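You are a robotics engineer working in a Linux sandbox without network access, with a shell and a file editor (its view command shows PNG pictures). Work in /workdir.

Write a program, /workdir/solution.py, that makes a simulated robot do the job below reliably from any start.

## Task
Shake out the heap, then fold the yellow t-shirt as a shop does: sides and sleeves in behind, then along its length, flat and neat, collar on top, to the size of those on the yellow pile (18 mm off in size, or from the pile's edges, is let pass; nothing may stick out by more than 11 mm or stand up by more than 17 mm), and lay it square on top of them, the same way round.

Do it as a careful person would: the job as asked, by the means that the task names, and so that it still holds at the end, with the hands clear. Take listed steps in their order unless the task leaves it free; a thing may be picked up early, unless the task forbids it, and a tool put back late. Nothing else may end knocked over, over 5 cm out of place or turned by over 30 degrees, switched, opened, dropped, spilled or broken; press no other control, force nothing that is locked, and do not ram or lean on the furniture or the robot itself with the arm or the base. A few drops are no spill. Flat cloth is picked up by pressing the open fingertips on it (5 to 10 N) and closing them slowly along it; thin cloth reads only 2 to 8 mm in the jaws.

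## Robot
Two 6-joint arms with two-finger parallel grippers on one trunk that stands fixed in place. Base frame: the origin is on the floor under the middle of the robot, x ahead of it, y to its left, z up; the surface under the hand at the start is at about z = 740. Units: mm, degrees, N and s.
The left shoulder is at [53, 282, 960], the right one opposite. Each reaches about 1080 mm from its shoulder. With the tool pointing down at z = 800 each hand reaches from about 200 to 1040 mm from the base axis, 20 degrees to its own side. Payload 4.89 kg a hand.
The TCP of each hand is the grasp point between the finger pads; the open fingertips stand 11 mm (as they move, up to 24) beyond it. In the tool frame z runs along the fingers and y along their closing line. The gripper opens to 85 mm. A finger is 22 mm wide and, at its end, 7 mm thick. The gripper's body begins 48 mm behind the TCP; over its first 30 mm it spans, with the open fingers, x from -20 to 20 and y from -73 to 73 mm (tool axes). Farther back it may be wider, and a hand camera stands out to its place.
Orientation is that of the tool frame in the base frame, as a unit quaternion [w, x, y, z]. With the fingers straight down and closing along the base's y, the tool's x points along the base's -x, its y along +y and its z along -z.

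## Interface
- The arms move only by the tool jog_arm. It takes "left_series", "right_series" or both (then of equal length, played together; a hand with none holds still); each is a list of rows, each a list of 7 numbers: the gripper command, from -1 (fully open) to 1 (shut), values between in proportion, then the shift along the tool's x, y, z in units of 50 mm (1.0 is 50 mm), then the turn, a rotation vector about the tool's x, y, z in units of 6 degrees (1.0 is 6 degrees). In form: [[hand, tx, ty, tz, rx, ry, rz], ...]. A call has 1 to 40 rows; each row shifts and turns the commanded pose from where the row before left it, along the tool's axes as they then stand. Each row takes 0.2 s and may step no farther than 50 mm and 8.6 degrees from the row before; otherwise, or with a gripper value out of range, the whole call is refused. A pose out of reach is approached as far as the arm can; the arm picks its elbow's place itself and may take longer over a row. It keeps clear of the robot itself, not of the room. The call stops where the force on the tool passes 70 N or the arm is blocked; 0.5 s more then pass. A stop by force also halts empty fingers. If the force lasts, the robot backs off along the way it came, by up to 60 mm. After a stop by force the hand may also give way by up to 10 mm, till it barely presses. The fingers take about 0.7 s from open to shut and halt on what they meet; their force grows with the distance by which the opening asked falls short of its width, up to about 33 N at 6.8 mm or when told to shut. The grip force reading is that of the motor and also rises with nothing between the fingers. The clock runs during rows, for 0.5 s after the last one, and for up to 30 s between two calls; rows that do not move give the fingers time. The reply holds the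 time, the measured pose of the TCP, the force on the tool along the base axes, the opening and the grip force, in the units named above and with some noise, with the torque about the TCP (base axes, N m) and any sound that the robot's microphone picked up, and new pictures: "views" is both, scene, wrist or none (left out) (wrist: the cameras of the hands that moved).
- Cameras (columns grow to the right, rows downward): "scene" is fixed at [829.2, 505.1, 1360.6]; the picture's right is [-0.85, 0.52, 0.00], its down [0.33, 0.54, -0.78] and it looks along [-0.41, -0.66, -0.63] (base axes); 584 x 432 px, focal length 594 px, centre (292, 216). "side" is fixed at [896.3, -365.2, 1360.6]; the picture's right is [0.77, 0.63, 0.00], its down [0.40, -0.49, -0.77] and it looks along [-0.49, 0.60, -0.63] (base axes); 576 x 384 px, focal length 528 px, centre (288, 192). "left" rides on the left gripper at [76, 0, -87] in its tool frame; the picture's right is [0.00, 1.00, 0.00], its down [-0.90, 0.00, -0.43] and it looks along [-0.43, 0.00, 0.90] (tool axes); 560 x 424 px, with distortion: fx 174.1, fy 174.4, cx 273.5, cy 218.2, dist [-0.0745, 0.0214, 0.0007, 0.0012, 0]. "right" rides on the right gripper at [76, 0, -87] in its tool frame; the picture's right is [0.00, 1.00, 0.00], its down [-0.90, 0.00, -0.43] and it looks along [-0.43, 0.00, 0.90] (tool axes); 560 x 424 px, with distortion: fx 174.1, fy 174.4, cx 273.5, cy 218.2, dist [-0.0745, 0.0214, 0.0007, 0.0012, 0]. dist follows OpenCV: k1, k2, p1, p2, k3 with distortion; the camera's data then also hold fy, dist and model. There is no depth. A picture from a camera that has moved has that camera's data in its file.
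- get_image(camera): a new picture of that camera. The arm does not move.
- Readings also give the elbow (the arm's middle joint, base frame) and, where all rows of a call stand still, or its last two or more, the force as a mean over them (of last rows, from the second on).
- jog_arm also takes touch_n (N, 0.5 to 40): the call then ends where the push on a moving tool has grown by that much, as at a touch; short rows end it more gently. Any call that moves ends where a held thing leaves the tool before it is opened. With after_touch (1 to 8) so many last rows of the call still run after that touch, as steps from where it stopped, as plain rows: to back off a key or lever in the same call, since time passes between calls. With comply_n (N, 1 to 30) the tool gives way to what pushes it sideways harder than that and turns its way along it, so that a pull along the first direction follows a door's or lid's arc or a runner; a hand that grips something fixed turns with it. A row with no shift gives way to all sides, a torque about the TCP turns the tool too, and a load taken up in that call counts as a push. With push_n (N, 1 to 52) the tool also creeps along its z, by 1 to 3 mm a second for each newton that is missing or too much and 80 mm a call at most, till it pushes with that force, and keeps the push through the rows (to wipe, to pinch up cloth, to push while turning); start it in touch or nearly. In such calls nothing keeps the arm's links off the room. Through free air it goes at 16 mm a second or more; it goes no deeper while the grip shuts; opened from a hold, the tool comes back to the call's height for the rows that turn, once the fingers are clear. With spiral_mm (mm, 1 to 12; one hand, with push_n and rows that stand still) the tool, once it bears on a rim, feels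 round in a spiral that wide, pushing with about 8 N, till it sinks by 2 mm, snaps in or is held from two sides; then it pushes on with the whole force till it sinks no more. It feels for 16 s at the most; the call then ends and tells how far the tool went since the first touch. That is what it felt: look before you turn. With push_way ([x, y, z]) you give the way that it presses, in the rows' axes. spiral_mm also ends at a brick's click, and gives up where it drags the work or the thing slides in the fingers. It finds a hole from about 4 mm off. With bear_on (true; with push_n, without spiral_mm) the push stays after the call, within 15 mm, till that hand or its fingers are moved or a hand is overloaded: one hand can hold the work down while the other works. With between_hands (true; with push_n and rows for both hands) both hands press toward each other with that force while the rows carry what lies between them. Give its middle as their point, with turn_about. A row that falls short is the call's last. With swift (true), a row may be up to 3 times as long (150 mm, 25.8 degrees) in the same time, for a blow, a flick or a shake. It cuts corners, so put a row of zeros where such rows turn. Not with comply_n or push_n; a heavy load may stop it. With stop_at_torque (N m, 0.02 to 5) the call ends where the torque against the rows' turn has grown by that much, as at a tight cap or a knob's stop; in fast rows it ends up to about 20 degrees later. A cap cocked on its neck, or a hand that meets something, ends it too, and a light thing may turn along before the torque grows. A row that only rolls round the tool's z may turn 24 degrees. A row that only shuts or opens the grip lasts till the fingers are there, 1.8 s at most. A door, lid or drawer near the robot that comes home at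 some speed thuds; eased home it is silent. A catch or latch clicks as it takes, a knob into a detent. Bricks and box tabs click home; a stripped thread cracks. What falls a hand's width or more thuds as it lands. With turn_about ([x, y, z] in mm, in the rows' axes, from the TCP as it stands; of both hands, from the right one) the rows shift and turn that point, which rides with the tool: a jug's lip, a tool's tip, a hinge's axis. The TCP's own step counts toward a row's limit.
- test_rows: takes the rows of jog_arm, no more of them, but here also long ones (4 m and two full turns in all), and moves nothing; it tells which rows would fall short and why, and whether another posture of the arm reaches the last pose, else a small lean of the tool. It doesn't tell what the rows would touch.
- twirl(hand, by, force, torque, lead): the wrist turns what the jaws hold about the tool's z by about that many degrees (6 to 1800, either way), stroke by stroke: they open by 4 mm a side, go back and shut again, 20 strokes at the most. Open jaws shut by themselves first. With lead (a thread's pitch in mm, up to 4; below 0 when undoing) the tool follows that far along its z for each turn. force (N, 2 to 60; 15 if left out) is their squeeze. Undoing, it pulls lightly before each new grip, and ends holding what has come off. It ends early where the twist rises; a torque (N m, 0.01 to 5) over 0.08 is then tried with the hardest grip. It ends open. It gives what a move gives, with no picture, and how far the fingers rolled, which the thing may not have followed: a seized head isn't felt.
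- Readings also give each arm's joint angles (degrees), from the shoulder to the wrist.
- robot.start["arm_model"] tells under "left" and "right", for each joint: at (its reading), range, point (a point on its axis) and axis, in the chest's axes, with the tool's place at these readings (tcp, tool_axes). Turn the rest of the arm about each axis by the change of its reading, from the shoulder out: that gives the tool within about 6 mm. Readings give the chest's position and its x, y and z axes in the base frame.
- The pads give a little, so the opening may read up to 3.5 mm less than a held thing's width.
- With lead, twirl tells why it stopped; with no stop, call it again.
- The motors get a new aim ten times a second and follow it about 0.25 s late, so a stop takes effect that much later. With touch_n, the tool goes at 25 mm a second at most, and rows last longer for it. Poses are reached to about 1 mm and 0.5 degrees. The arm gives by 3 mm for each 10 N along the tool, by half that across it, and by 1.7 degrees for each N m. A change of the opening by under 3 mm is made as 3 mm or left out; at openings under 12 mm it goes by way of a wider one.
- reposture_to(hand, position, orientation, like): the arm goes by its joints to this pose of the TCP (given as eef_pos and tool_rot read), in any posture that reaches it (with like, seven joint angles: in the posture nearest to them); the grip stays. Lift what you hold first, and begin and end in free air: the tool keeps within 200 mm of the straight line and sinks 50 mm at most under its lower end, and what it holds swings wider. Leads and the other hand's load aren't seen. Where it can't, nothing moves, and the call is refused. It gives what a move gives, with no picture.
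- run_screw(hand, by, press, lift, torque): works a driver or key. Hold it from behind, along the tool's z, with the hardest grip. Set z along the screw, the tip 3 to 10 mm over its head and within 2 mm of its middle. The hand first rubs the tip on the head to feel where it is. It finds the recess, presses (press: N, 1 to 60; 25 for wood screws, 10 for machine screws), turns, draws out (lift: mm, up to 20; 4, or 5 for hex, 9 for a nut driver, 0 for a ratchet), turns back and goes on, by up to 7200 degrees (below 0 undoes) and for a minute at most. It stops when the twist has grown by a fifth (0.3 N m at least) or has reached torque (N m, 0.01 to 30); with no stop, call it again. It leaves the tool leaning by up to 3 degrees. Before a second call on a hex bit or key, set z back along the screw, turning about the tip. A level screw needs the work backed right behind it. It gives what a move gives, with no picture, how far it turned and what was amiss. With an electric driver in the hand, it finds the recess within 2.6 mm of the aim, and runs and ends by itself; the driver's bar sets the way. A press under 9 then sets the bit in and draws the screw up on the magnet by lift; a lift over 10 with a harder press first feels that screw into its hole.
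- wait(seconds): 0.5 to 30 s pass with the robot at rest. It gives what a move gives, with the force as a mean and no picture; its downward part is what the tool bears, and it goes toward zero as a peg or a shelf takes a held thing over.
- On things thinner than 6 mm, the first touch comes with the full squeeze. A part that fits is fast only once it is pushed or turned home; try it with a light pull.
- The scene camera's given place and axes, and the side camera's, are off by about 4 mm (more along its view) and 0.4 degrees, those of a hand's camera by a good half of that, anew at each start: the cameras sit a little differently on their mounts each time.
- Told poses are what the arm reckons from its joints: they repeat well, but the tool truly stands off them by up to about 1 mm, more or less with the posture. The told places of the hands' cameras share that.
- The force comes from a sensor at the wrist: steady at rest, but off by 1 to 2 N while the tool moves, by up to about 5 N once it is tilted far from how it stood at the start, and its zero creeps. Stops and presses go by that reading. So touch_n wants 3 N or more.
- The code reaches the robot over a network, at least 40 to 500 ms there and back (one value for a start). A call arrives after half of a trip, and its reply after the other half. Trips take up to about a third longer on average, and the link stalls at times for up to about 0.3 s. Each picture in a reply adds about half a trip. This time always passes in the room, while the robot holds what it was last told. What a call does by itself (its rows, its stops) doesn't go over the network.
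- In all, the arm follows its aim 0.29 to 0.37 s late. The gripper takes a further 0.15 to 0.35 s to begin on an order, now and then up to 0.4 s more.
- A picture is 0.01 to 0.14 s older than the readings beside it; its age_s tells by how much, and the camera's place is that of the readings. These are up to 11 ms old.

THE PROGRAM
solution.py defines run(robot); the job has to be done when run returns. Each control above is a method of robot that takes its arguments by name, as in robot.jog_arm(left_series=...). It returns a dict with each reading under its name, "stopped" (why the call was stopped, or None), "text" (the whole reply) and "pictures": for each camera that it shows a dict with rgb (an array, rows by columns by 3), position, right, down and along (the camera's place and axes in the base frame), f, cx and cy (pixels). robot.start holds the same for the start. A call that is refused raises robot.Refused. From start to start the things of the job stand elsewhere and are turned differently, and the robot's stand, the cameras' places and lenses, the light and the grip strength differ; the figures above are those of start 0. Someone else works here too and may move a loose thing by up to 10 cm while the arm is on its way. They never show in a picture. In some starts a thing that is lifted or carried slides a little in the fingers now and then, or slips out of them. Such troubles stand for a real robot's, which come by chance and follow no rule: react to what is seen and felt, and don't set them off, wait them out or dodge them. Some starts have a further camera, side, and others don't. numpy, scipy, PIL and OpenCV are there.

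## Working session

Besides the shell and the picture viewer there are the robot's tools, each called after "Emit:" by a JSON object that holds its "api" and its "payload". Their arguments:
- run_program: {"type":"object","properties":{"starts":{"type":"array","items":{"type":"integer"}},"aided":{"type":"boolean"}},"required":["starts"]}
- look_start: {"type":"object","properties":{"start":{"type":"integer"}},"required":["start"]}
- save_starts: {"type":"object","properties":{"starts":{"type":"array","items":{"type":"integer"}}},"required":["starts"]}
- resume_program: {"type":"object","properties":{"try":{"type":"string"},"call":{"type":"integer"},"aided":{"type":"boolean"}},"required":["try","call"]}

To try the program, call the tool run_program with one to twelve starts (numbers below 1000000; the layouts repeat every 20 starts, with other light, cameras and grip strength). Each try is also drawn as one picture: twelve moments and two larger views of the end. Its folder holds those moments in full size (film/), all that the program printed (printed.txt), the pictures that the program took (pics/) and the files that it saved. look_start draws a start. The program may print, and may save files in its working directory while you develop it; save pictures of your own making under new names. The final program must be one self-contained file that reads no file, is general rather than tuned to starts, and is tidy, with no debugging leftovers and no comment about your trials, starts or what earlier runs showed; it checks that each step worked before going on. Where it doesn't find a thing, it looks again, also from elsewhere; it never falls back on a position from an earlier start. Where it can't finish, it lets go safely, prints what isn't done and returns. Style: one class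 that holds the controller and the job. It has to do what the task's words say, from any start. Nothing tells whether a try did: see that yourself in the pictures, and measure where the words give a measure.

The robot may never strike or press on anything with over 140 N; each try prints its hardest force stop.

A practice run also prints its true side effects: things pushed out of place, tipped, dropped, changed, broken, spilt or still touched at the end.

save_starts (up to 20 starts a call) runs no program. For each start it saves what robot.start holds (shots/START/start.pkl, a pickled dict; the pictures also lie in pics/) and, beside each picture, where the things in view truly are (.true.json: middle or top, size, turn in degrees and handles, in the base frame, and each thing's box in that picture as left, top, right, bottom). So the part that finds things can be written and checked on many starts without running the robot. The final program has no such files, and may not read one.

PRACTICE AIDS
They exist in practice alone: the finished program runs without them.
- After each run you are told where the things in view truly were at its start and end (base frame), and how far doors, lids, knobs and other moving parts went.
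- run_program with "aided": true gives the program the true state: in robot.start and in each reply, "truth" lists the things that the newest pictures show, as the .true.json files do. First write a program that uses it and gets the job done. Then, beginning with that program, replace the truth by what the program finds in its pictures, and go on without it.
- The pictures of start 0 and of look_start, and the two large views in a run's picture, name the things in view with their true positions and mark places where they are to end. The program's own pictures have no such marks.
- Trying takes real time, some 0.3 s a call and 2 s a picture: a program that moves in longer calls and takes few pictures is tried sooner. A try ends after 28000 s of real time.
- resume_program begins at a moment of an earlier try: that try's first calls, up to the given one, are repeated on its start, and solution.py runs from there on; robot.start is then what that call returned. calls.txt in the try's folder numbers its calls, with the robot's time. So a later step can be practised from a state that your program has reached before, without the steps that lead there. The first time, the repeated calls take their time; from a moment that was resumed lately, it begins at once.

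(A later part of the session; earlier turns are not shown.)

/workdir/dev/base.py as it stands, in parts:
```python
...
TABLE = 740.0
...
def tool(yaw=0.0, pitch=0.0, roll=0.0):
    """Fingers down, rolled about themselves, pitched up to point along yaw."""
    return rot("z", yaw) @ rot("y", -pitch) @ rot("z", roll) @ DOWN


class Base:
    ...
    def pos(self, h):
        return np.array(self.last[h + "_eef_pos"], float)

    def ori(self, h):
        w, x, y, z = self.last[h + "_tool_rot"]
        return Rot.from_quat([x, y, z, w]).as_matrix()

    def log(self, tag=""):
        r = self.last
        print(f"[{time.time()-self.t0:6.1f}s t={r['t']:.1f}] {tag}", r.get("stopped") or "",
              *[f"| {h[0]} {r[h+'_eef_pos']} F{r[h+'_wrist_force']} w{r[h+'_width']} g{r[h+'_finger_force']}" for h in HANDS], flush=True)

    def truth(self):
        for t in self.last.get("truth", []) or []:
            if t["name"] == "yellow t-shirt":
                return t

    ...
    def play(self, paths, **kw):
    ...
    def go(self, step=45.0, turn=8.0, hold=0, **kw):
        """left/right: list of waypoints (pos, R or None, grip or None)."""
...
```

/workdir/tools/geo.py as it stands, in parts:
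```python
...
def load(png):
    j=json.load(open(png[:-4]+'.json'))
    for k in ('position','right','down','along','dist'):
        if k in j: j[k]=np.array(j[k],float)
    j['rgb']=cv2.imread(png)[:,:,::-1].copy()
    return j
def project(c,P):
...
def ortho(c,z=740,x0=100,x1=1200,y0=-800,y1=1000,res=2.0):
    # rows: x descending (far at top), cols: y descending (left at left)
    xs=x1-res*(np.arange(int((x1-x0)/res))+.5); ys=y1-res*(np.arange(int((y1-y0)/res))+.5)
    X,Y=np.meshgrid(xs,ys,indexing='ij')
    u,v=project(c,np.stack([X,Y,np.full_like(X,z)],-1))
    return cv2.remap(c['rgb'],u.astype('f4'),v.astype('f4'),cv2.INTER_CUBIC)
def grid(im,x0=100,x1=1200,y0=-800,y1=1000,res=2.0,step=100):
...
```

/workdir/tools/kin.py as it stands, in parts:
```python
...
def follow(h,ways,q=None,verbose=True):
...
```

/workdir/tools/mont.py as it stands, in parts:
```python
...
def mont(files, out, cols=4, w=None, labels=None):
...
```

View /workdir/tmp/m.png

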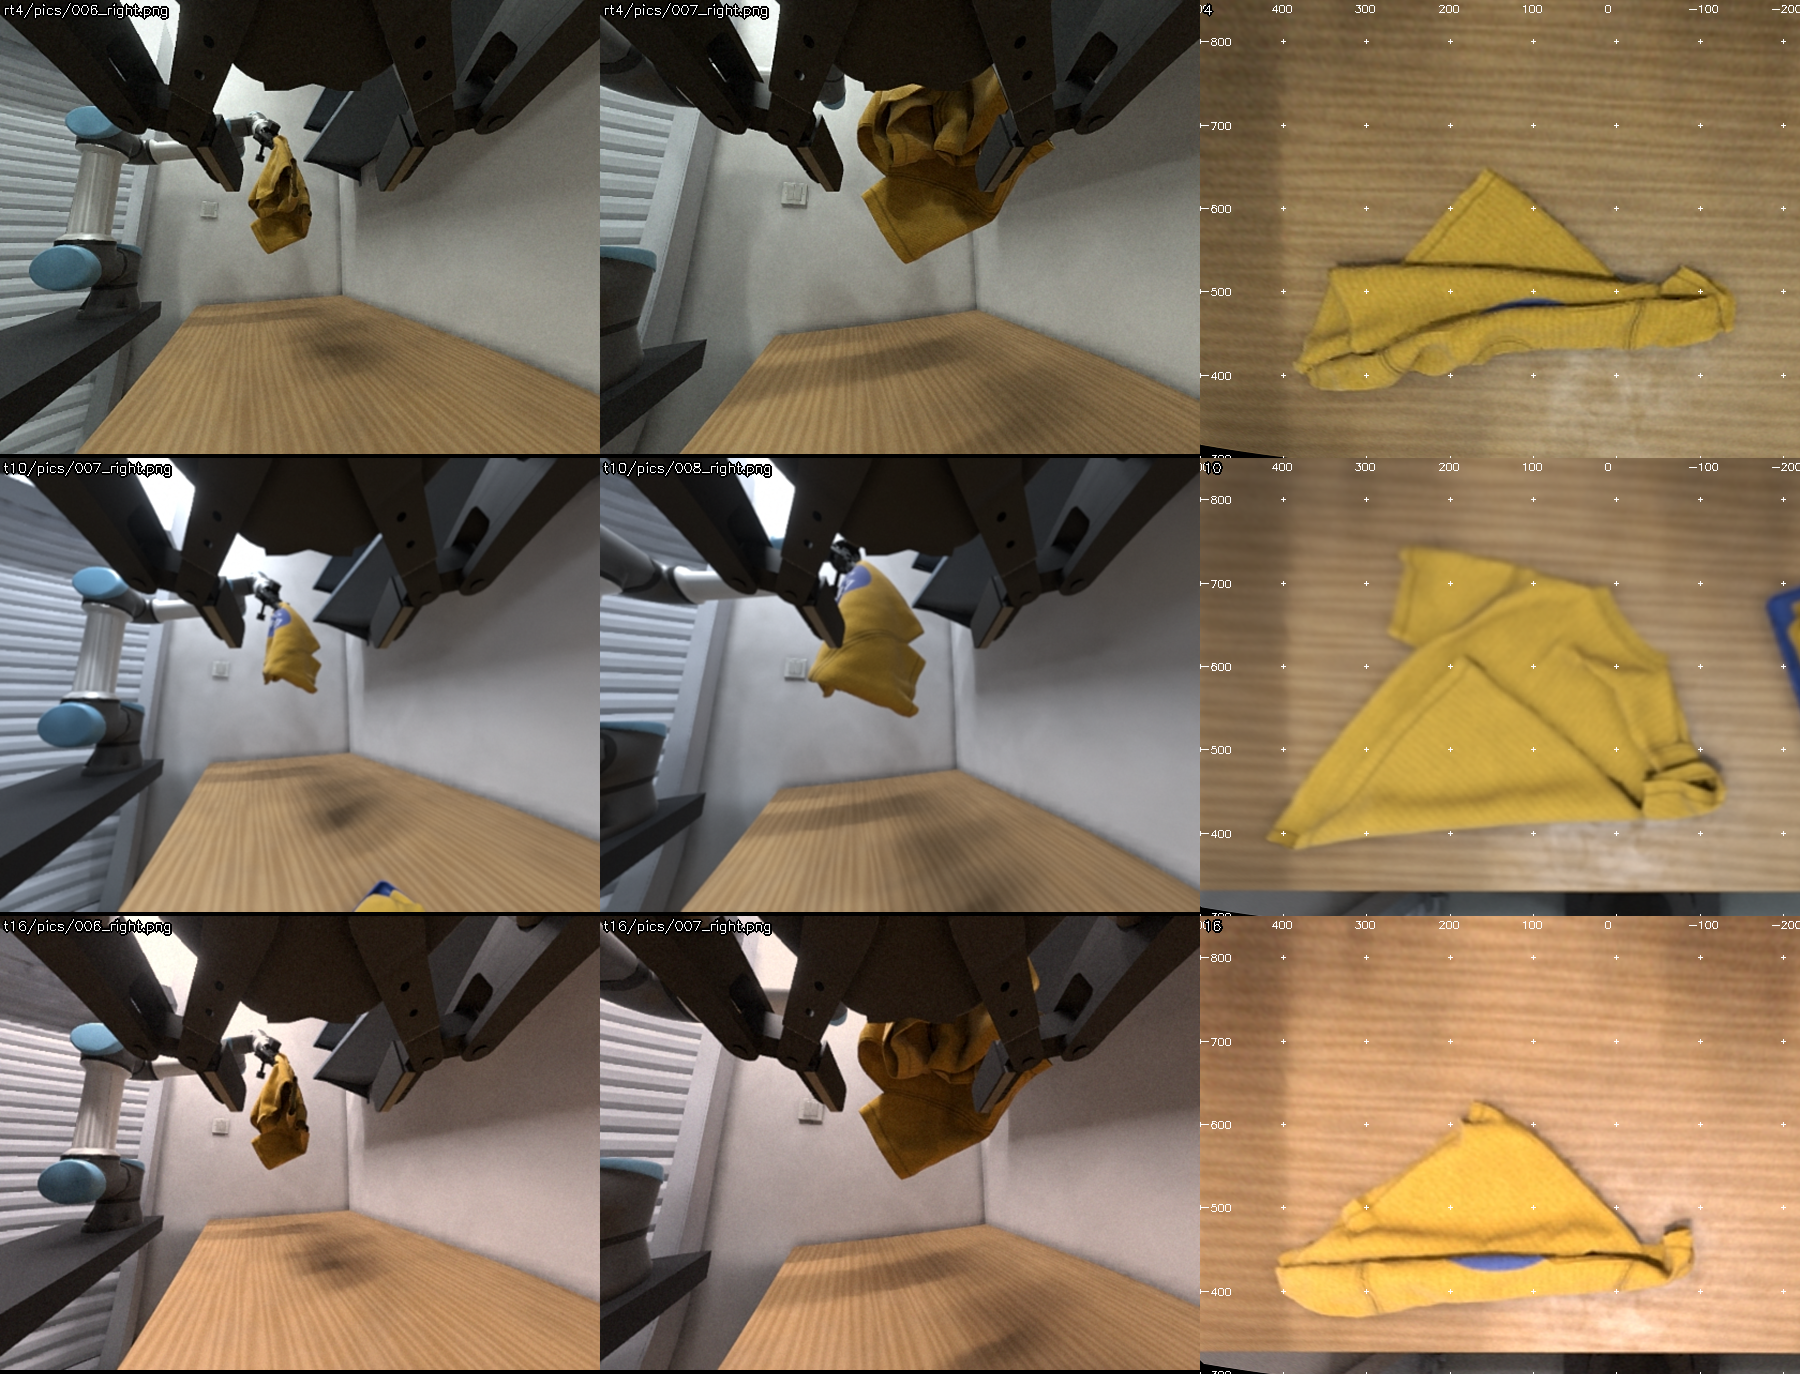

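```bash
cd /workdir; python3 -c "
import sys,glob; sys.path.insert(0,'tools')
from geo import *; from mont import mont
fs=sorted(glob.glob('runs/004_start16/pics/*_right.png'))[1:3]
ims=[]
for f in fs:
    c=load(f)
    # project on left wall y=680: x 0..1300, z 700..1900
    xs=np.arange(0,1300,2.); zs=np.arange(1900,700,-2.)
    X,Z=np.meshgrid(xs,zs); u,v=project(c,np.stack([X,np.full_like(X,680),Z],-1))
    im=cv2.remap(c['rgb'],u.astype('f4'),v.astype('f4'),cv2.INTER_CUBIC)[:,:,::-1]; im=np.clip(255*(im/255.)**.6,0,255).astype('u1').copy()
    for z in range(800,1900,100): cv2.putText(im,str(z),(600,(1900-z)//2),0,.4,(0,255,255))
    for x in range(0,1300,100): cv2.putText(im,'|'+str(x),(x//2,590),0,.4,(0,255,255))
    ims.append(im); print(c['position'])
for f in fs: ims.append(cv2.resize(np.clip(255*(cv2.imread(f)[::-1,::-1][40:220,220:420]/255.)**.6,0,255).astype('u1'),None,fx=3.25,fy=3.25,interpolation=cv2.INTER_CUBIC))
mont(ims,'tmp/m.png',2,650)
"
```

```text
[ 464.3 -428.1  998.9]
[ 472.9  -90.  1009.8]
```

View /workdir/tmp/m.png

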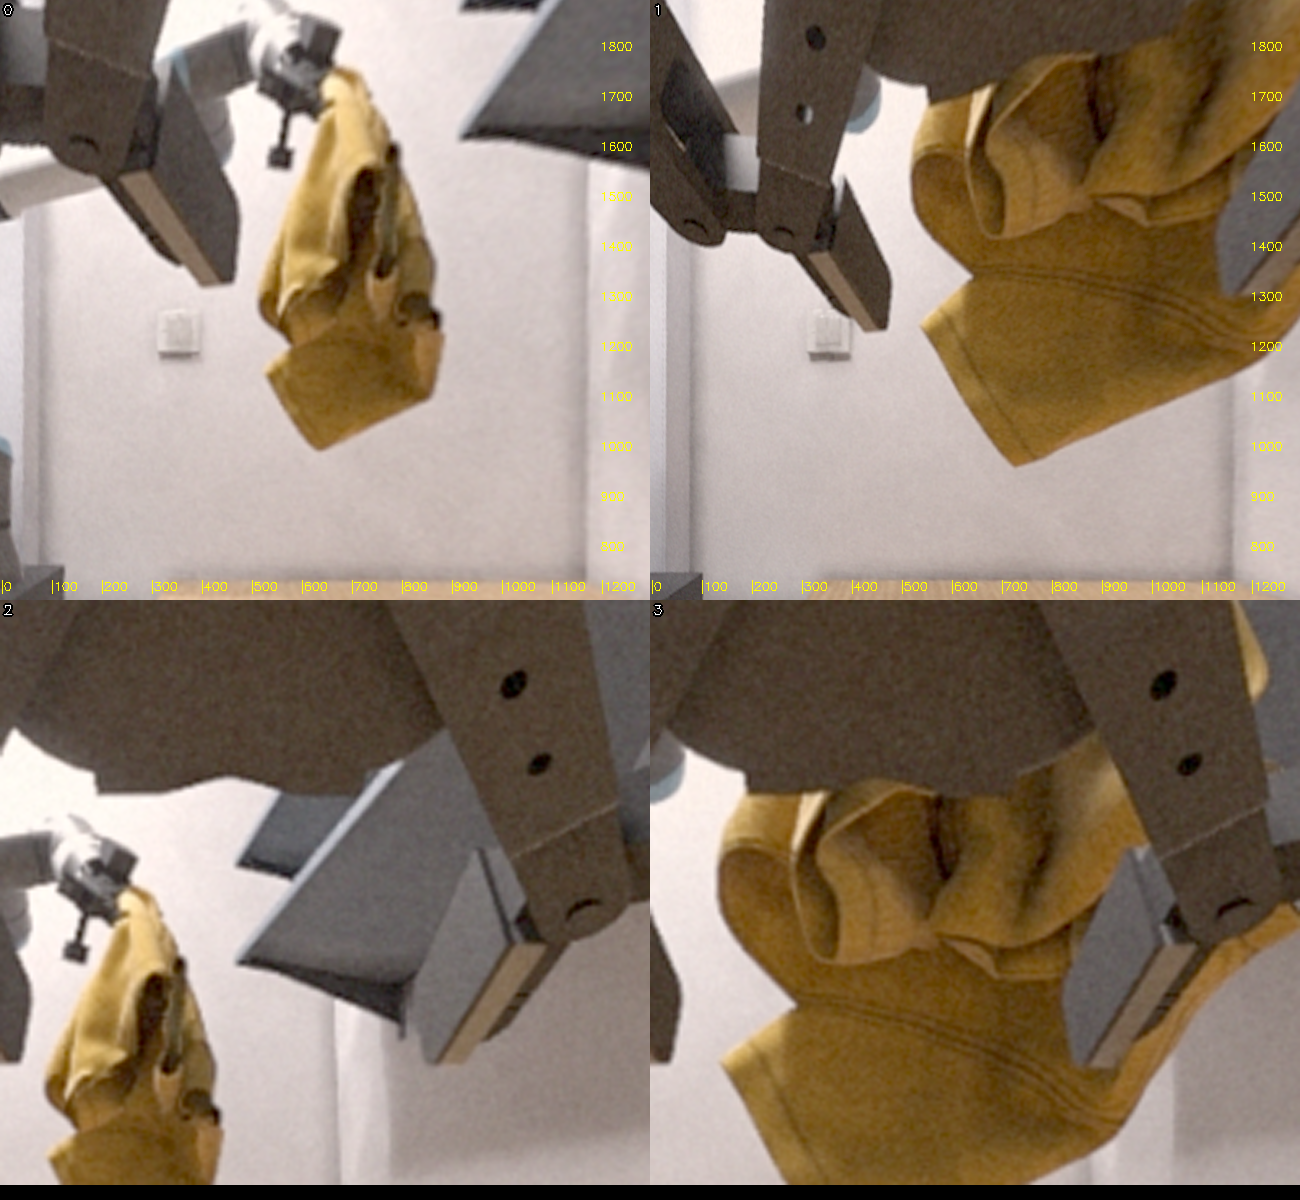

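```bash
cd /workdir; cat >> dev/base.py <<'E'

    def pinch(self, spots, width=40.0, force=7.0, lift=60):
        """spots: hand -> (xy, R)."""
        g = 1 - width / 42.5
        tip = 22.0
        self.go(**{h: [([*xy, TABLE + tip + lift], R, g), ([*xy, TABLE + tip + 6],)] for h, (xy, R) in spots.items()}, step=40)
        self.log("above")
        rows = [[g, 0, 0, 0, 0, 0, 0]] * 4 + [[g + (1 - g) * k / 6, 0, 0, 0, 0, 0, 0] for k in range(1, 7)]
        self.last = self.robot.jog_arm(**{h + "_series": rows for h in spots}, push_n=force, views="wrist")
        for h in spots:
            self.grip[h] = 1.0
        self.log("pinched"); print(self.last["text"][:300])

    def shirt(self):
        r = self.robot.get_image(camera="scene")
        t = [t for t in r["truth"] if t["name"] == "yellow t-shirt"]
        return t[0] if t else None


SGN = {"left": 1, "right": -1}
OTHER = {"left": "right", "right": "left"}


def side(h, pitch=75, roll=0, yaw=70):
    return tool(-SGN[h] * yaw, pitch, roll)
E
cat > dev/e3.py <<'E'

def run(robot):
    b = Base(robot)
    b.log("start")
    b.go(left=(None, None, -1.0)); b.log("open")
    b.go(left=[(b.pos("left") + [0, 20, 80],), ([700, 240, 900], tool())], views="wrist"); print(b.truth())
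    s1 = np.array(b.truth()["own_corners"][2][:2])
    b.pinch({"left": (s1 + [-18, -18], tool(0, 0, 0))})
    d = 440
    b.go(left=[(b.pos("left") + [0, 0, 100],), ([620, 370, 1230], side("left", 30))], right=[(b.pos("right") + [0, 0, 60],), ([620, 370 - d, 1230], side("right", 30))], views="both", hold=2)
    b.log("up"); print(b.truth())
    for k in range(3):
        b.go(right=(b.pos("right") + [0, -12, 0],), hold=2); b.log("stretch"); print(b.last["right_mean force"], b.last["left_mean force"])
    pl, pr = b.pos("left"), b.pos("right")
    pl[1] -= 5; pr[1] += 5
    seq = [[0, 0, 0], [60, 0, 70], [-60, 0, -20], [60, 0, 70], [-60, 0, -20], [0, 0, 0], [0, 0, 0], [0, 0, 0]]
    b.play({"left": [(pl + s, b.ori("left"), 1) for s in seq], "right": [(pr + s, b.ori("right"), 1) for s in seq]}, swift=True, views="both"); b.log("shaken"); print(b.truth())
    yl, yr = pl[1], pr[1]
    b.go(left=[([870, yl, 1130], side("left", 20, 0, 45)), ([460, yl, 785],)], right=[([870, yr, 1130], side("right", 20, 0, 45)), ([460, yr, 785],)], views="both"); b.log("laid"); print(b.truth())
    b.go(left=(None, None, 0.0), right=(None, None, 0.0))
    b.go(left=[([460, yl + 10, 900],), ([640, 300, 1120], tool(), -1)], right=[([460, yr - 10, 900],), ([640, 0, 1120], tool(), -1)], views="both"); b.log("look"); print(b.truth())
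E
cat dev/base.py dev/e3.py > solution.py
```

```text
(no output)
```

Emit:
{"api": "resume_program", "payload": {"try": "004_start10", "call": 16, "aided": true}}

```text
start 10: the program ran to its end; ended at 84 s after 12 calls; force stops 0; side effects: none; picture: runs/005_start10/film.png
truly, at the start (base frame, mm): yellow t-shirt middle [609.0, 40.0, 775.0], its own corners (two of the hem, then the upper outer ends) [[690.0, 35.0, 742.0], [614.0, 17.0, 741.0], [592.0, 138.0, 741.0], [670.0, -33.0, 744.0]], the middle of its top edge [518.0, 93.0, 741.0], 17% lying open; folded yellow t-shirt middle [588.0, -332.0, 775.0], turned -70.0 degrees; folded yellow t-shirt middle [597.0, -321.0, 754.0], turned -72.0 degrees; t-shirt tray middle [592.0, -328.0, 746.0], turned -71.0 degrees
truly, at the end (base frame, mm): yellow t-shirt middle [575.0, 148.0, 747.0], its own corners (two of the hem, then the upper outer ends) [[797.0, -32.0, 745.0], [806.0, 321.0, 750.0], [494.0, 362.0, 772.0], [478.0, -97.0, 751.0]], the middle of its top edge [562.0, 152.0, 749.0], 72% lying open
9.9, 132.7, 90.0, 5.8]
left_elb
[ 138.8s t=65.0] up  | l [621.9, 371.0, 1226.9] F[0.4, 0.5, -1.4] w4.1 g10.2 | r [621.2, -68.8, 1229.2] F[-1.4, -0.9, -1.0] w3.3 g12.6
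{'name': 'yellow t-shirt', 'centre': [616.0, 161.0, 1073.0], 'corners': [[621.0, -70.0, 1210.0], [642.0, -58.0, 1201.0], [650.0, 375.0, 1161.0], [616.0, 380.0, 1198.0]], 'top_z': 1232.0, 'own_corners': [[614.0, -23.0, 864.0], [614.0, 316.0, 836.0], [633.0, 342.0, 1220.0], [625.0, -57.0, 1210.0]], 'lies_open': 0.17, 'neck': [659.0, 166.0, 1090.0]}
[ 150.8s t=67.0] stretch  | l [621.8, 370.9, 1226.9] F[0.4, 0.6, -1.4] w4.1 g10.2 | r [620.6, -81.0, 1228.6] F[-1.4, -0.6, -0.9] w3.3 g12.3
[-1.59, -0.65, -0.77] [0.54, 0.58, -1.46]
[ 160.3s t=68.6] stretch  | l [621.8, 370.9, 1226.9] F[0.4, 0.6, -1.4] w4.1 g10.4 | r [621.2, -93.0, 1229.6] F[-1.4, -0.3, -0.5] w3.3 g13.1
[-1.43, -0.49, -0.62] [0.54, 0.53, -1.44]
[ 167.9s t=70.1] stretch  | l [621.8, 370.9, 1226.9] F[0.6, 0.2, -1.3] w4.1 g9.8 | r [620.8, -105.0, 1229.2] F[-1.2, -0.5, -1.0] w3.3 g12.5
[-1.14, -0.5, -1.03] [0.55, 0.36, -1.42]
[ 186.5s t=73.0] shaken  | l [621.6, 366.1, 1226.1] F[0.2, 0.9, -0.7] w4.1 g10.3 | r [621.4, -99.9, 1228.9] F[-1.5, -0.9, -1.2] w3.3 g12.3
{'name': 'yellow t-shirt', 'centre': [625.0, 144.0, 1079.0], 'corners': [[615.0, 373.0, 1198.0], [621.0, -100.0, 1210.0], [641.0, -85.0, 1203.0], [647.0, 372.0, 1167.0]], 'top_z': 1231.0, 'own_corners': [[649.0, -36.0, 865.0], [669.0, 288.0, 843.0], [633.0, 338.0, 1220.0], [625.0, -88.0, 1210.0]], 'lies_open': 0.16, 'neck': [658.0, 150.0, 1102.0]}
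[ 218.5s t=78.0] laid  | l [461.2, 364.6, 785.0] F[0.8, 1.0, -0.5] w4.1 g10.1 | r [458.4, -98.6, 785.6] F[-0.4, -0.2, -0.9] w3.0 g12.6
{'name': 'yellow t-shirt', 'centre': [575.0, 148.0, 748.0], 'corners': [[454.0, 377.0, 755.0], [456.0, -101.0, 768.0], [797.0, -32.0, 746.0], [806.0, 321.0, 750.0]], 'top_z': 786.0, 'own_corners': [[797.0, -32.0, 746.0], [806.0, 321.0, 750.0], [483.0, 345.0, 773.0], [464.0, -92.0, 765.0]], 'lies_open': 0.7, 'neck': [561.0, 153.0, 753.0]}
[ 235.6s t=83.2] look  | l [639.8, 301.0, 1119.2] F[-0.3, 1.2, 0.0] w85.1 g0.0 | r [639.3, 0.9, 1120.1] F[-0.3, -0.3, -0.2] w85.1 g0.0
{'name': 'yellow t-shirt', 'centre': [575.0, 148.0, 747.0], 'corners': [[456.0, 376.0, 748.0], [453.0, -92.0, 745.0], [797.0, -32.0, 745.0], [806.0, 321.0, 750.0]], 'top_z': 778.0, 'own_corners': [[797.0, -32.0, 745.0], [806.0, 321.0, 750.0], [494.0, 362.0, 772.0], [478.0, -97.0, 751.0]], 'lies_open': 0.72, 'neck': [562.0, 152.0, 749.0]}
```

```bash
cd /workdir; ls runs
```

```text
002_start19
003_start0
004_start10
004_start16
004_start4
005_start10
```

```bash
cd /workdir; grep '^\[ ' runs/005_start10/printed.txt | head -5; ls runs/005_start10/pics | grep png | tr '\n' ' '; cat > tools/show.py <<'E'
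import sys,glob; sys.path.insert(0,'/workdir/tools')
from geo import *; from mont import mont
# usage: show.py out cols width  items...   item: path or path@ortho[:z]
ims=[];l=[]
B=dict(x0=300,x1=950,y0=-220,y1=520,res=1.0)
for a in sys.argv[4:]:
    if '@' in a:
        f,o=a.split('@'); o=[float(v) for v in o.split(',')] if o else []
        b=dict(B); z=o[0] if o else 742
        if len(o)>=5: b=dict(x0=o[1],x1=o[2],y0=o[3],y1=o[4],res=(o[4]-o[3])/700)
        ims.append(grid(ortho(load(f),z=z,**b),**b)[:,:,::-1].copy())
    else: f=a; ims.append(cv2.imread(f))
    l.append(f.replace('runs/','').replace('pics/',''))
mont(ims,sys.argv[1],int(sys.argv[2]),int(sys.argv[3]),l)
E
P=runs/005_start10/pics; python3 tools/show.py tmp/m.png 3 600 $(ls $P/*_left.png | sed -n '2,5p') $(ls $P/*_scene.png | tail -3|head -2) $(ls $P/*_left.png | tail -1)@ $(ls $P/*_right.png | tail -1)@
```

```text
[   0.0s t=44.0] start  | l [448.8, 375.4, 830.4] F[0.3, 1.3, -0.6] w1.9 g31.1 | r [450.7, -115.8, 829.6] F[-1.1, -1.2, -0.8] w3.3 g12.9
[  13.4s t=46.6] open  | l [449.1, 375.4, 830.5] F[0.3, 1.3, -0.5] w84.7 g0.0 | r [450.9, -115.9, 829.6] F[-0.9, -1.4, -0.4] w3.3 g12.7
[  46.5s t=52.3] above  | l [721.4, 222.8, 768.1] F[0.0, 0.7, -0.1] w40.3 g0.1 | r [451.0, -115.9, 829.6] F[-1.6, -1.5, -1.2] w3.3 g13.0
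[ 111.1s t=60.9] pinched  | l [722.0, 222.6, 766.7] F[-1.2, 1.6, 6.9] w4.1 g10.5 | r [450.6, -115.9, 829.8] F[-1.8, -1.4, -1.2] w3.3 g13.1
[ 138.8s t=65.0] up  | l [621.9, 371.0, 1226.9] F[0.4, 0.5, -1.4] w4.1 g10.2 | r [621.2, -68.8, 1229.2] F[-1.4, -0.9, -1.0] w3.3 g12.6
022_left.png 022_right.png 022_scene.png 024_left.png 027_left.png 029_left.png 029_right.png 029_scene.png 034_left.png 034_right.png 034_scene.png 035_left.png 035_right.png 035_scene.png 037_left.png 037_right.png 037_scene.png 
```

View /workdir/tmp/m.png

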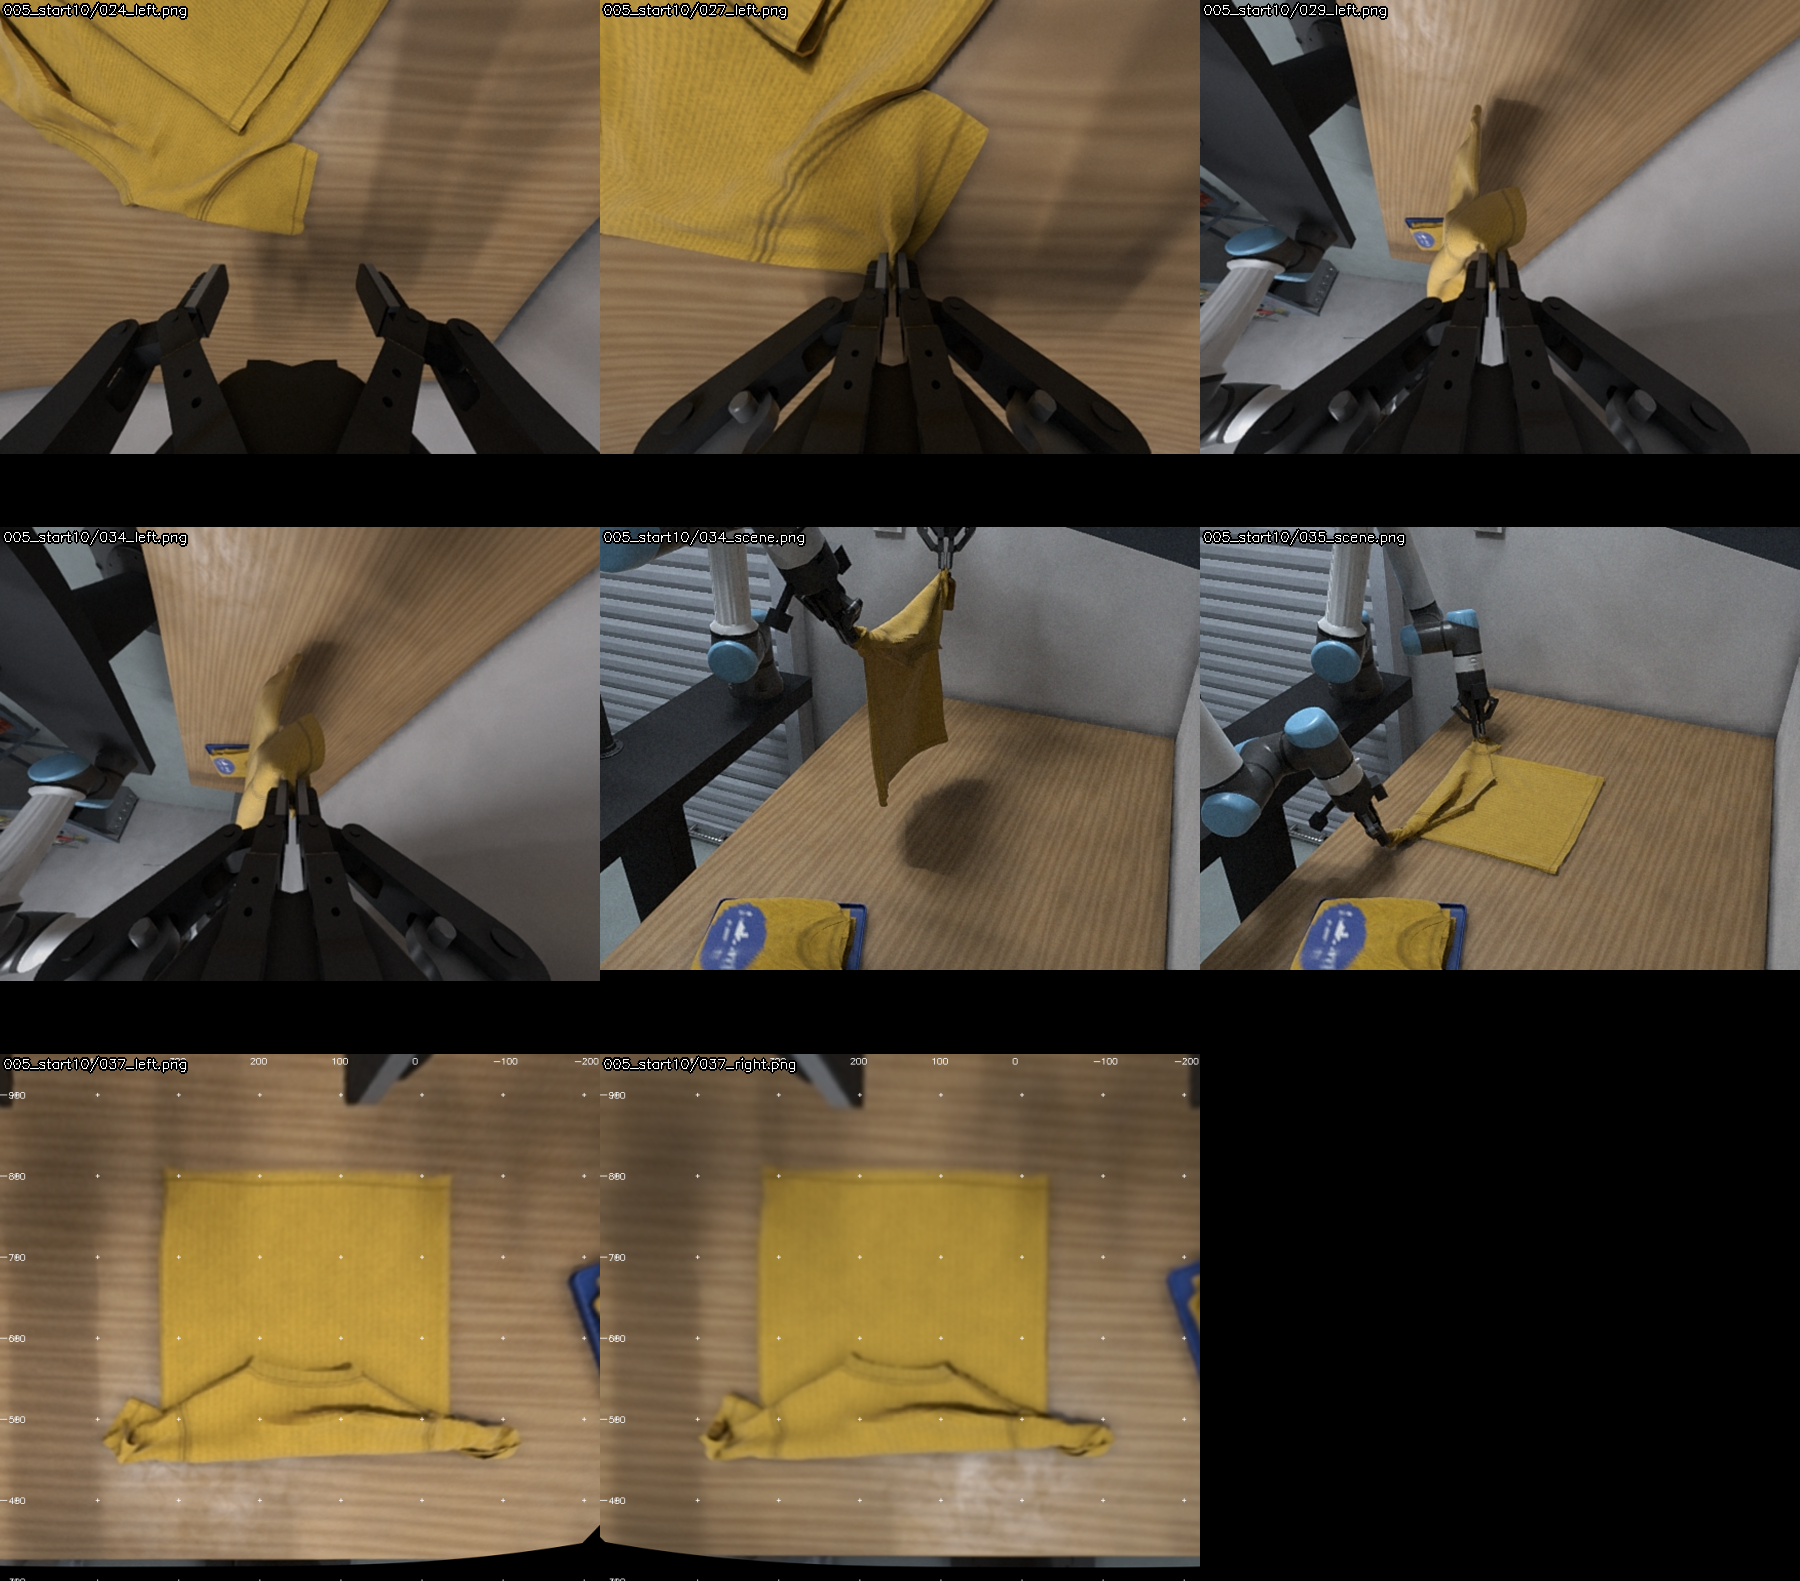

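```bash
cd /workdir; python3 - <<'E'
import re
s=open('dev/base.py').read()
s=s.replace('''        rows = [[g, 0, 0, 0, 0, 0, 0]] * 4 + [[g + (1 - g) * k / 6, 0, 0, 0, 0, 0, 0] for k in range(1, 7)]
''','''        rows = [[g, 0, 0, 0, 0, 0, 0]] * 2 + [[g + (1 - g) * k / 5, 0.002 * (-1) ** k, 0, 0, 0, 0, 0] for k in range(1, 6)] + [[1, 0.002, 0, 0, 0, 0, 0]]
''').replace('''; print(self.last["text"][:300])''','')
open('dev/base.py','w').write(s)
E
cat > dev/e4.py <<'E'

def run(robot):
    b = Base(robot)
    b.log("start")
    oc = np.array(b.truth()["own_corners"])
    hr, hl = oc[0, :2], oc[1, :2]
    RL, RR = tool(0, 0, -90), tool(0, 0, 90)
    b.pinch({"left": (hl + [-14, -20], RL), "right": (hr + [-14, 20], RR)})
    d = np.linalg.norm(b.pos("left") - b.pos("right")); c = 190
    def both(x, z, p=0):
        return ([x, c + d / 2, z], tool(0, p, -90)), ([x, c - d / 2, z], tool(0, p, 90))
    def seq(*w):
        w = [both(*a) for a in w]
        return dict(left=[a[0] for a in w], right=[a[1] for a in w])
    b.go(**seq((740, 900), (560, 1300, 10)), views="both", hold=1)
    b.log("up"); print(b.truth())
    pl, pr = b.pos("left"), b.pos("right")
    s = [[0, 0, 0], [70, 0, 50], [-60, 0, -20], [70, 0, 50], [-60, 0, -20], [0, 0, 0], [0, 0, 0], [0, 0, 0]]
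    b.play({"left": [(pl + a, b.ori("left"), 1) for a in s], "right": [(pr + a, b.ori("right"), 1) for a in s]}, swift=True, views="both"); b.log("shaken"); print(b.truth())
    b.go(**seq((340, 1260), (400, 1180), (780, 810), (850, 772)), views="both"); b.log("laid"); print(b.truth())
    b.go(left=(None, None, 0.2), right=(None, None, 0.2), views="wrist")
    b.go(left=[(b.pos("left") + [10, 0, 80],), ([620, 330, 1120], tool(), -1)], right=[(b.pos("right") + [10, 0, 80],), ([620, 50, 1120], tool(), -1)], views="both"); b.log("look"); print(b.truth())
E
cat dev/base.py dev/e4.py > solution.py; tail -2 runs/005_start10/calls.txt
```

```text
27 80.2 s jog_arm
28 83.2 s jog_arm
```

Emit:
{"api": "resume_program", "payload": {"try": "005_start10", "call": 28, "aided": true}}

```text
start 10: the program ran to its end; ended at 111 s after 7 calls; force stops 0; side effects: none; picture: runs/006_start10/film.png
truly, at the start (base frame, mm): yellow t-shirt middle [609.0, 40.0, 775.0], its own corners (two of the hem, then the upper outer ends) [[690.0, 35.0, 742.0], [614.0, 17.0, 741.0], [592.0, 138.0, 741.0], [670.0, -33.0, 744.0]], the middle of its top edge [518.0, 93.0, 741.0], 17% lying open; folded yellow t-shirt middle [588.0, -332.0, 775.0], turned -70.0 degrees; folded yellow t-shirt middle [597.0, -321.0, 754.0], turned -72.0 degrees; t-shirt tray middle [592.0, -328.0, 746.0], turned -71.0 degrees
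truly, at the end (base frame, mm): yellow t-shirt middle [625.0, 193.0, 745.0], its own corners (two of the hem, then the upper outer ends) [[874.0, 21.0, 744.0], [870.0, 359.0, 751.0], [538.0, 386.0, 741.0], [536.0, -27.0, 750.0]], the middle of its top edge [404.0, 196.0, 742.0], 91% lying open
[   0.0s t=83.2] start  | l [639.7, 301.0, 1119.2] F[-0.3, 1.2, 0.0] w85.1 g0.1 | r [639.5, 1.0, 1119.8] F[-0.3, -0.3, -0.2] w85.1 g0.0
[   5.6s t=87.5] above  | l [792.7, 299.9, 768.1] F[0.1, 0.9, 0.4] w40.3 g0.0 | r [784.6, -12.1, 768.8] F[-0.4, 0.4, 0.0] w40.0 g0.1
[  38.9s t=93.4] pinched  | l [792.8, 299.1, 766.6] F[-0.8, 1.3, 6.4] w3.0 g31.0 | r [784.1, -11.7, 766.2] F[-1.2, -0.1, 6.2] w3.7 g26.2
[  68.2s t=97.7] up  | l [560.5, 347.0, 1297.4] F[0.5, 0.5, -0.8] w3.0 g30.6 | r [558.4, 34.0, 1295.6] F[-0.9, 0.5, -0.4] w3.3 g26.1
{'name': 'yellow t-shirt', 'centre': [552.0, 197.0, 1043.0], 'corners': [[504.0, -27.0, 922.0], [510.0, -32.0, 914.0], [584.0, 381.0, 911.0], [516.0, 396.0, 892.0]], 'top_z': 1288.0, 'own_corners': [[561.0, 21.0, 1281.0], [564.0, 361.0, 1284.0], [576.0, 379.0, 896.0], [509.0, -17.0, 911.0]], 'lies_open': 0.14, 'neck': [550.0, 206.0, 820.0]}
[  84.1s t=100.0] shaken  | l [631.8, 346.4, 1346.1] F[0.0, 0.6, -0.8] w3.0 g30.8 | r [605.2, 32.9, 1327.9] F[-0.6, 0.4, -0.6] w3.3 g26.3
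{'name': 'yellow t-shirt', 'centre': [638.0, 205.0, 1084.0], 'corners': [[612.0, -17.0, 946.0], [628.0, -29.0, 941.0], [698.0, 402.0, 964.0], [629.0, 403.0, 940.0]], 'top_z': 1336.0, 'own_corners': [[608.0, 20.0, 1314.0], [635.0, 361.0, 1333.0], [692.0, 396.0, 949.0], [625.0, -14.0, 938.0]], 'lies_open': 0.13, 'neck': [662.0, 224.0, 863.0]}
[ 125.5s t=106.3] laid  | l [849.2, 345.6, 773.6] F[-0.5, -0.3, 0.1] w3.0 g30.5 | r [851.6, 35.1, 774.4] F[-1.0, -0.2, 0.4] w3.3 g25.6
{'name': 'yellow t-shirt', 'centre': [625.0, 193.0, 746.0], 'corners': [[464.0, 385.0, 753.0], [479.0, -4.0, 755.0], [852.0, 21.0, 746.0], [849.0, 367.0, 751.0]], 'top_z': 773.0, 'own_corners': [[852.0, 23.0, 760.0], [851.0, 360.0, 760.0], [538.0, 386.0, 741.0], [536.0, -27.0, 750.0]], 'lies_open': 0.9, 'neck': [403.0, 196.0, 742.0]}
[ 146.8s t=110.2] look  | l [860.3, 345.9, 853.0] F[-0.2, 1.2, -0.3] w34.0 g0.1 | r [858.9, 34.1, 842.4] F[-0.3, 0.0, -0.4] w34.4 g0.0
{'name': 'yellow t-shirt', 'centre': [625.0, 193.0, 745.0], 'corners': [[464.0, 385.0, 752.0], [479.0, -4.0, 755.0], [874.0, 21.0, 744.0], [870.0, 359.0, 751.0]], 'top_z': 773.0, 'own_corners': [[874.0, 21.0, 744.0], [870.0, 359.0, 751.0], [538.0, 386.0, 741.0], [536.0, -27.0, 750.0]], 'lies_open': 0.91, 'neck': [404.0, 196.0, 742.0]}
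```

```bash
cd /workdir; R=$(ls -d runs/* | tail -1); P=$R/pics; ls $P | grep png | tr '\n' ' '; grep '^\[ ' $R/printed.txt | head -5;  python3 tools/show.py tmp/m.png 3 600 $(ls $P/*_left.png | sed -n '2p;4,6p') $(ls $P/*_scene.png | tail -3|head -2) $(ls $P/*_left.png | tail -1)@ $(ls $P/*_right.png | tail -1)@
```

```text
042_left.png 042_right.png 042_scene.png 044_left.png 044_right.png 046_left.png 046_right.png 046_scene.png 047_left.png 047_right.png 047_scene.png 048_left.png 048_right.png 048_scene.png 049_left.png 049_right.png 050_left.png 050_right.png 050_scene.png [   0.0s t=83.2] start  | l [639.7, 301.0, 1119.2] F[-0.3, 1.2, 0.0] w85.1 g0.1 | r [639.5, 1.0, 1119.8] F[-0.3, -0.3, -0.2] w85.1 g0.0
[   5.6s t=87.5] above  | l [792.7, 299.9, 768.1] F[0.1, 0.9, 0.4] w40.3 g0.0 | r [784.6, -12.1, 768.8] F[-0.4, 0.4, 0.0] w40.0 g0.1
[  38.9s t=93.4] pinched  | l [792.8, 299.1, 766.6] F[-0.8, 1.3, 6.4] w3.0 g31.0 | r [784.1, -11.7, 766.2] F[-1.2, -0.1, 6.2] w3.7 g26.2
[  68.2s t=97.7] up  | l [560.5, 347.0, 1297.4] F[0.5, 0.5, -0.8] w3.0 g30.6 | r [558.4, 34.0, 1295.6] F[-0.9, 0.5, -0.4] w3.3 g26.1
[  84.1s t=100.0] shaken  | l [631.8, 346.4, 1346.1] F[0.0, 0.6, -0.8] w3.0 g30.8 | r [605.2, 32.9, 1327.9] F[-0.6, 0.4, -0.6] w3.3 g26.3
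```

View /workdir/tmp/m.png

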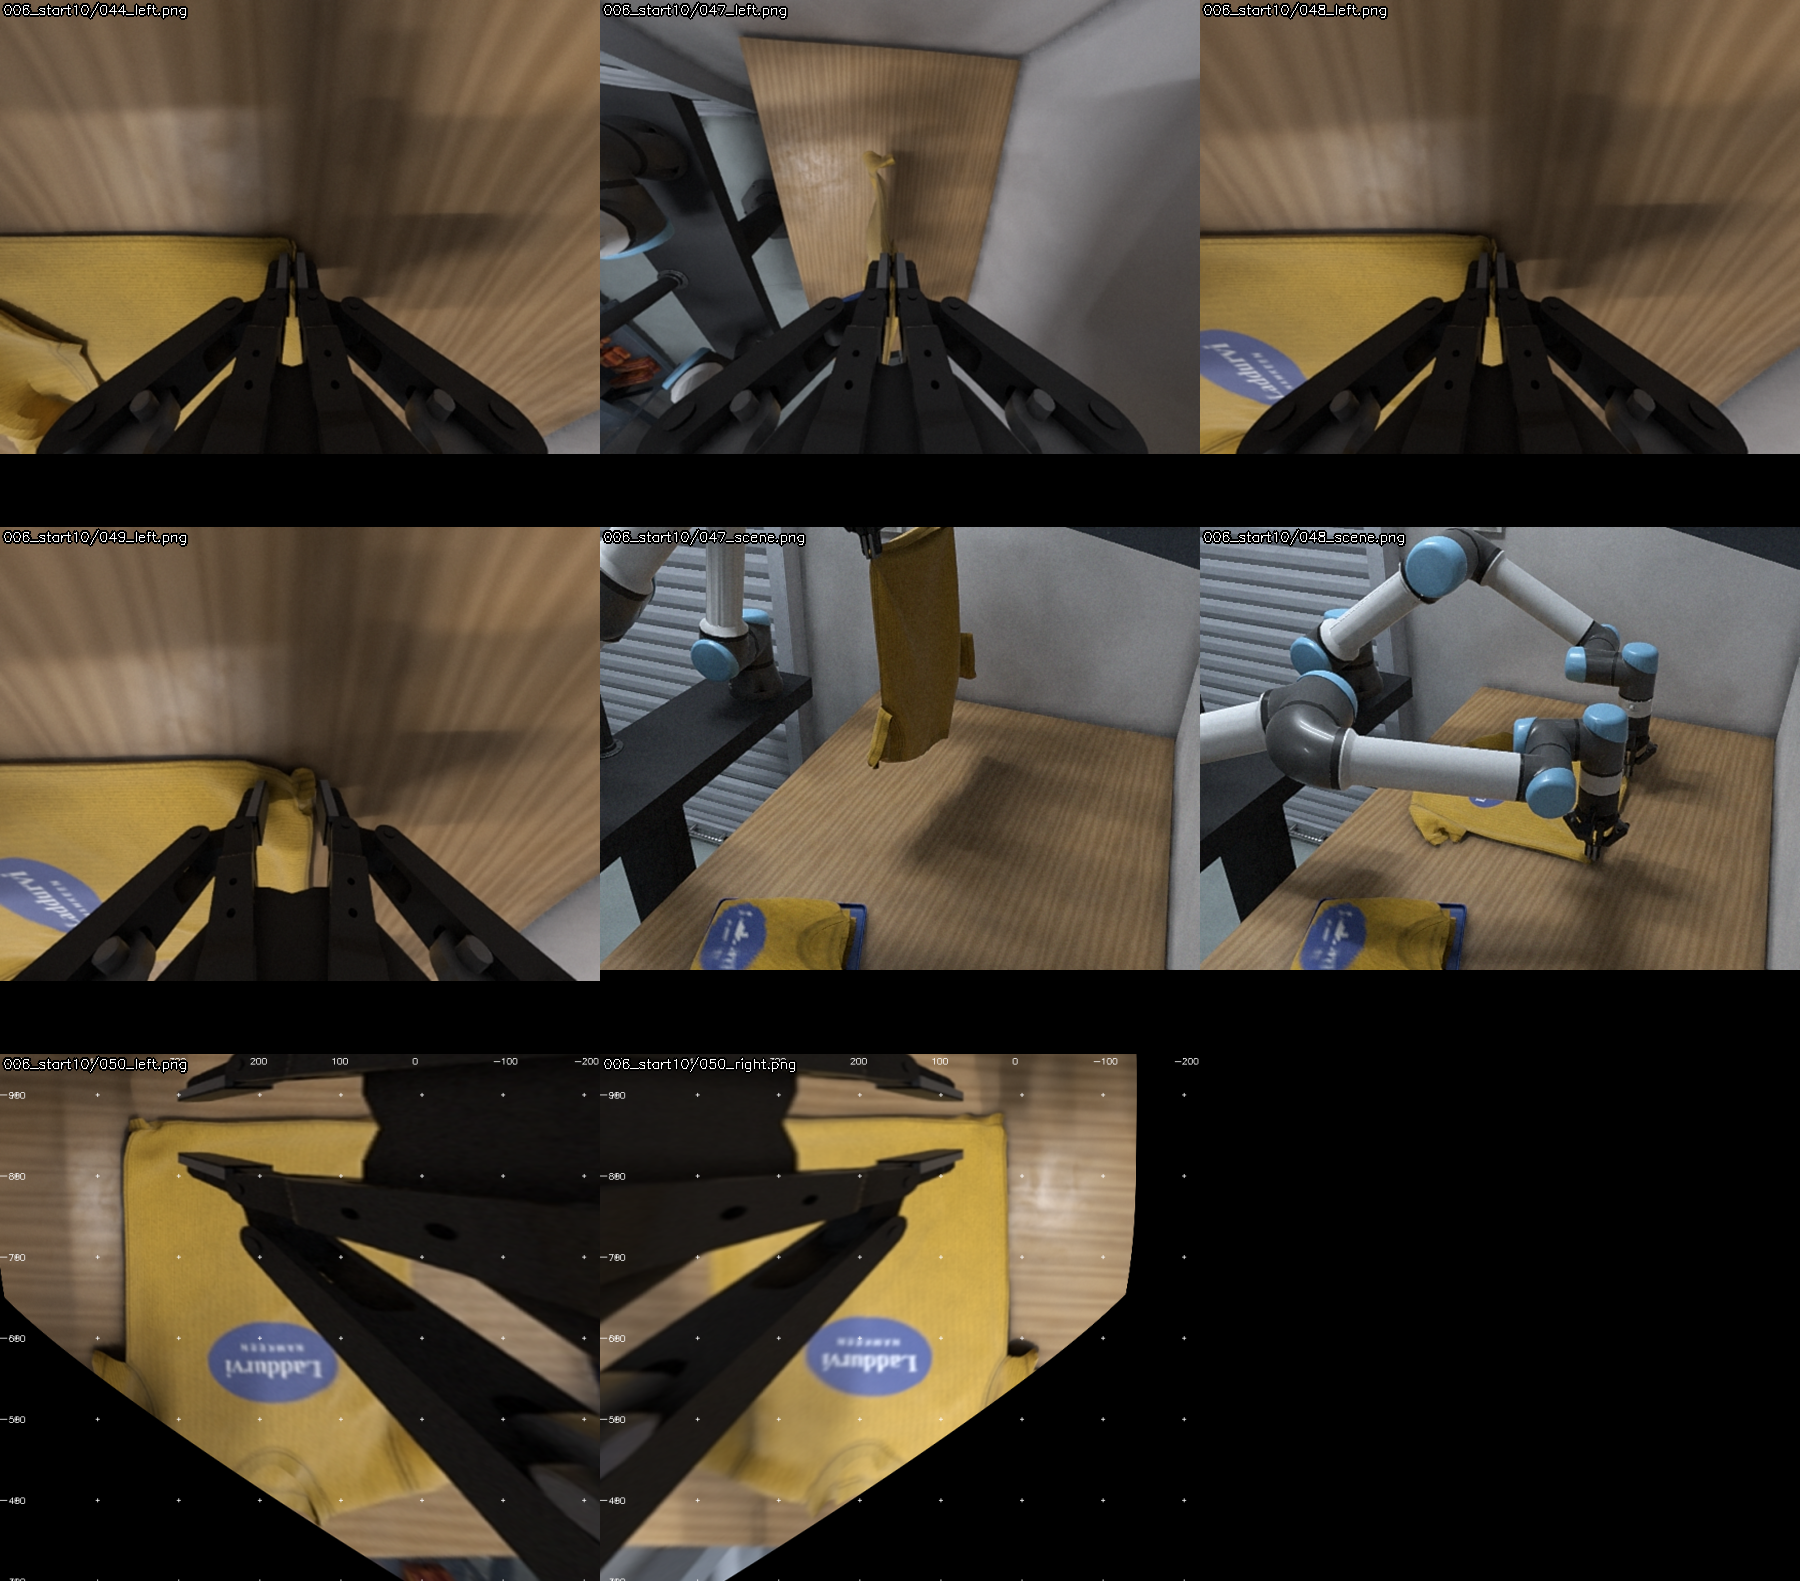

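```bash
cd /workdir; tail -8 runs/006_start10/calls.txt; python3 -c "
import sys; sys.path.insert(0,'/workdir/tools')
from kin import *
follow('right',[((560,34,1296),tool(0,10,90)),((630,34,1346),tool(0,10,90)),((605,34,1328),tool(0,10,90))])
follow('right',[((850,34,772),tool(0,0,90)),((860,34,852),tool(0,0,90))])
"
```

```text
28 83.2 s jog_arm
29 87.5 s jog_arm
30 93.4 s jog_arm
31 97.7 s jog_arm
32 100.0 s jog_arm
33 106.3 s jog_arm
34 108.5 s jog_arm
35 110.2 s jog_arm
right [ 560.   34. 1296.] q [ 33.  25.  38.  72.  95. -58.] err 0 worst 0 maxstep 8 pts [[209.0, -316.0, 1344.0], [504.0, -126.0, 1520.0], [435.0, -20.0, 1520.0], [535.0, 34.0, 1436.0]]
right [ 630.   34. 1346.] q [ 29.  55.   2.  37.  95. -61.] err 212 worst 212 maxstep 24 pts [[359.0, -244.0, 1206.0], [644.0, -83.0, 1421.0], [582.0, 28.0, 1421.0], [639.0, 51.0, 1294.0]]
right [ 605.   34. 1328.] q [ 31.  43.   2.  53.  95. -60.] err 13 worst 13 maxstep 5 pts [[308.0, -265.0, 1268.0], [549.0, -122.0, 1543.0], [484.0, -13.0, 1543.0], [584.0, 36.0, 1457.0]]
right [850.  34. 772.] q [ 21.  76.  21.  97.  90. -69.] err 0 worst 0 maxstep 15 pts [[441.0, -263.0, 1063.0], [803.0, -121.0, 1014.0], [757.0, -3.0, 1014.0], [850.0, 34.0, 914.0]]
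right [860.  34. 852.] q [ 21.  82.   2.  80.  90. -69.] err 43 worst 43 maxstep 12 pts [[450.0, -262.0, 1021.0], [813.0, -121.0, 1063.0], [767.0, -2.0, 1063.0], [853.0, 31.0, 956.0]]
```

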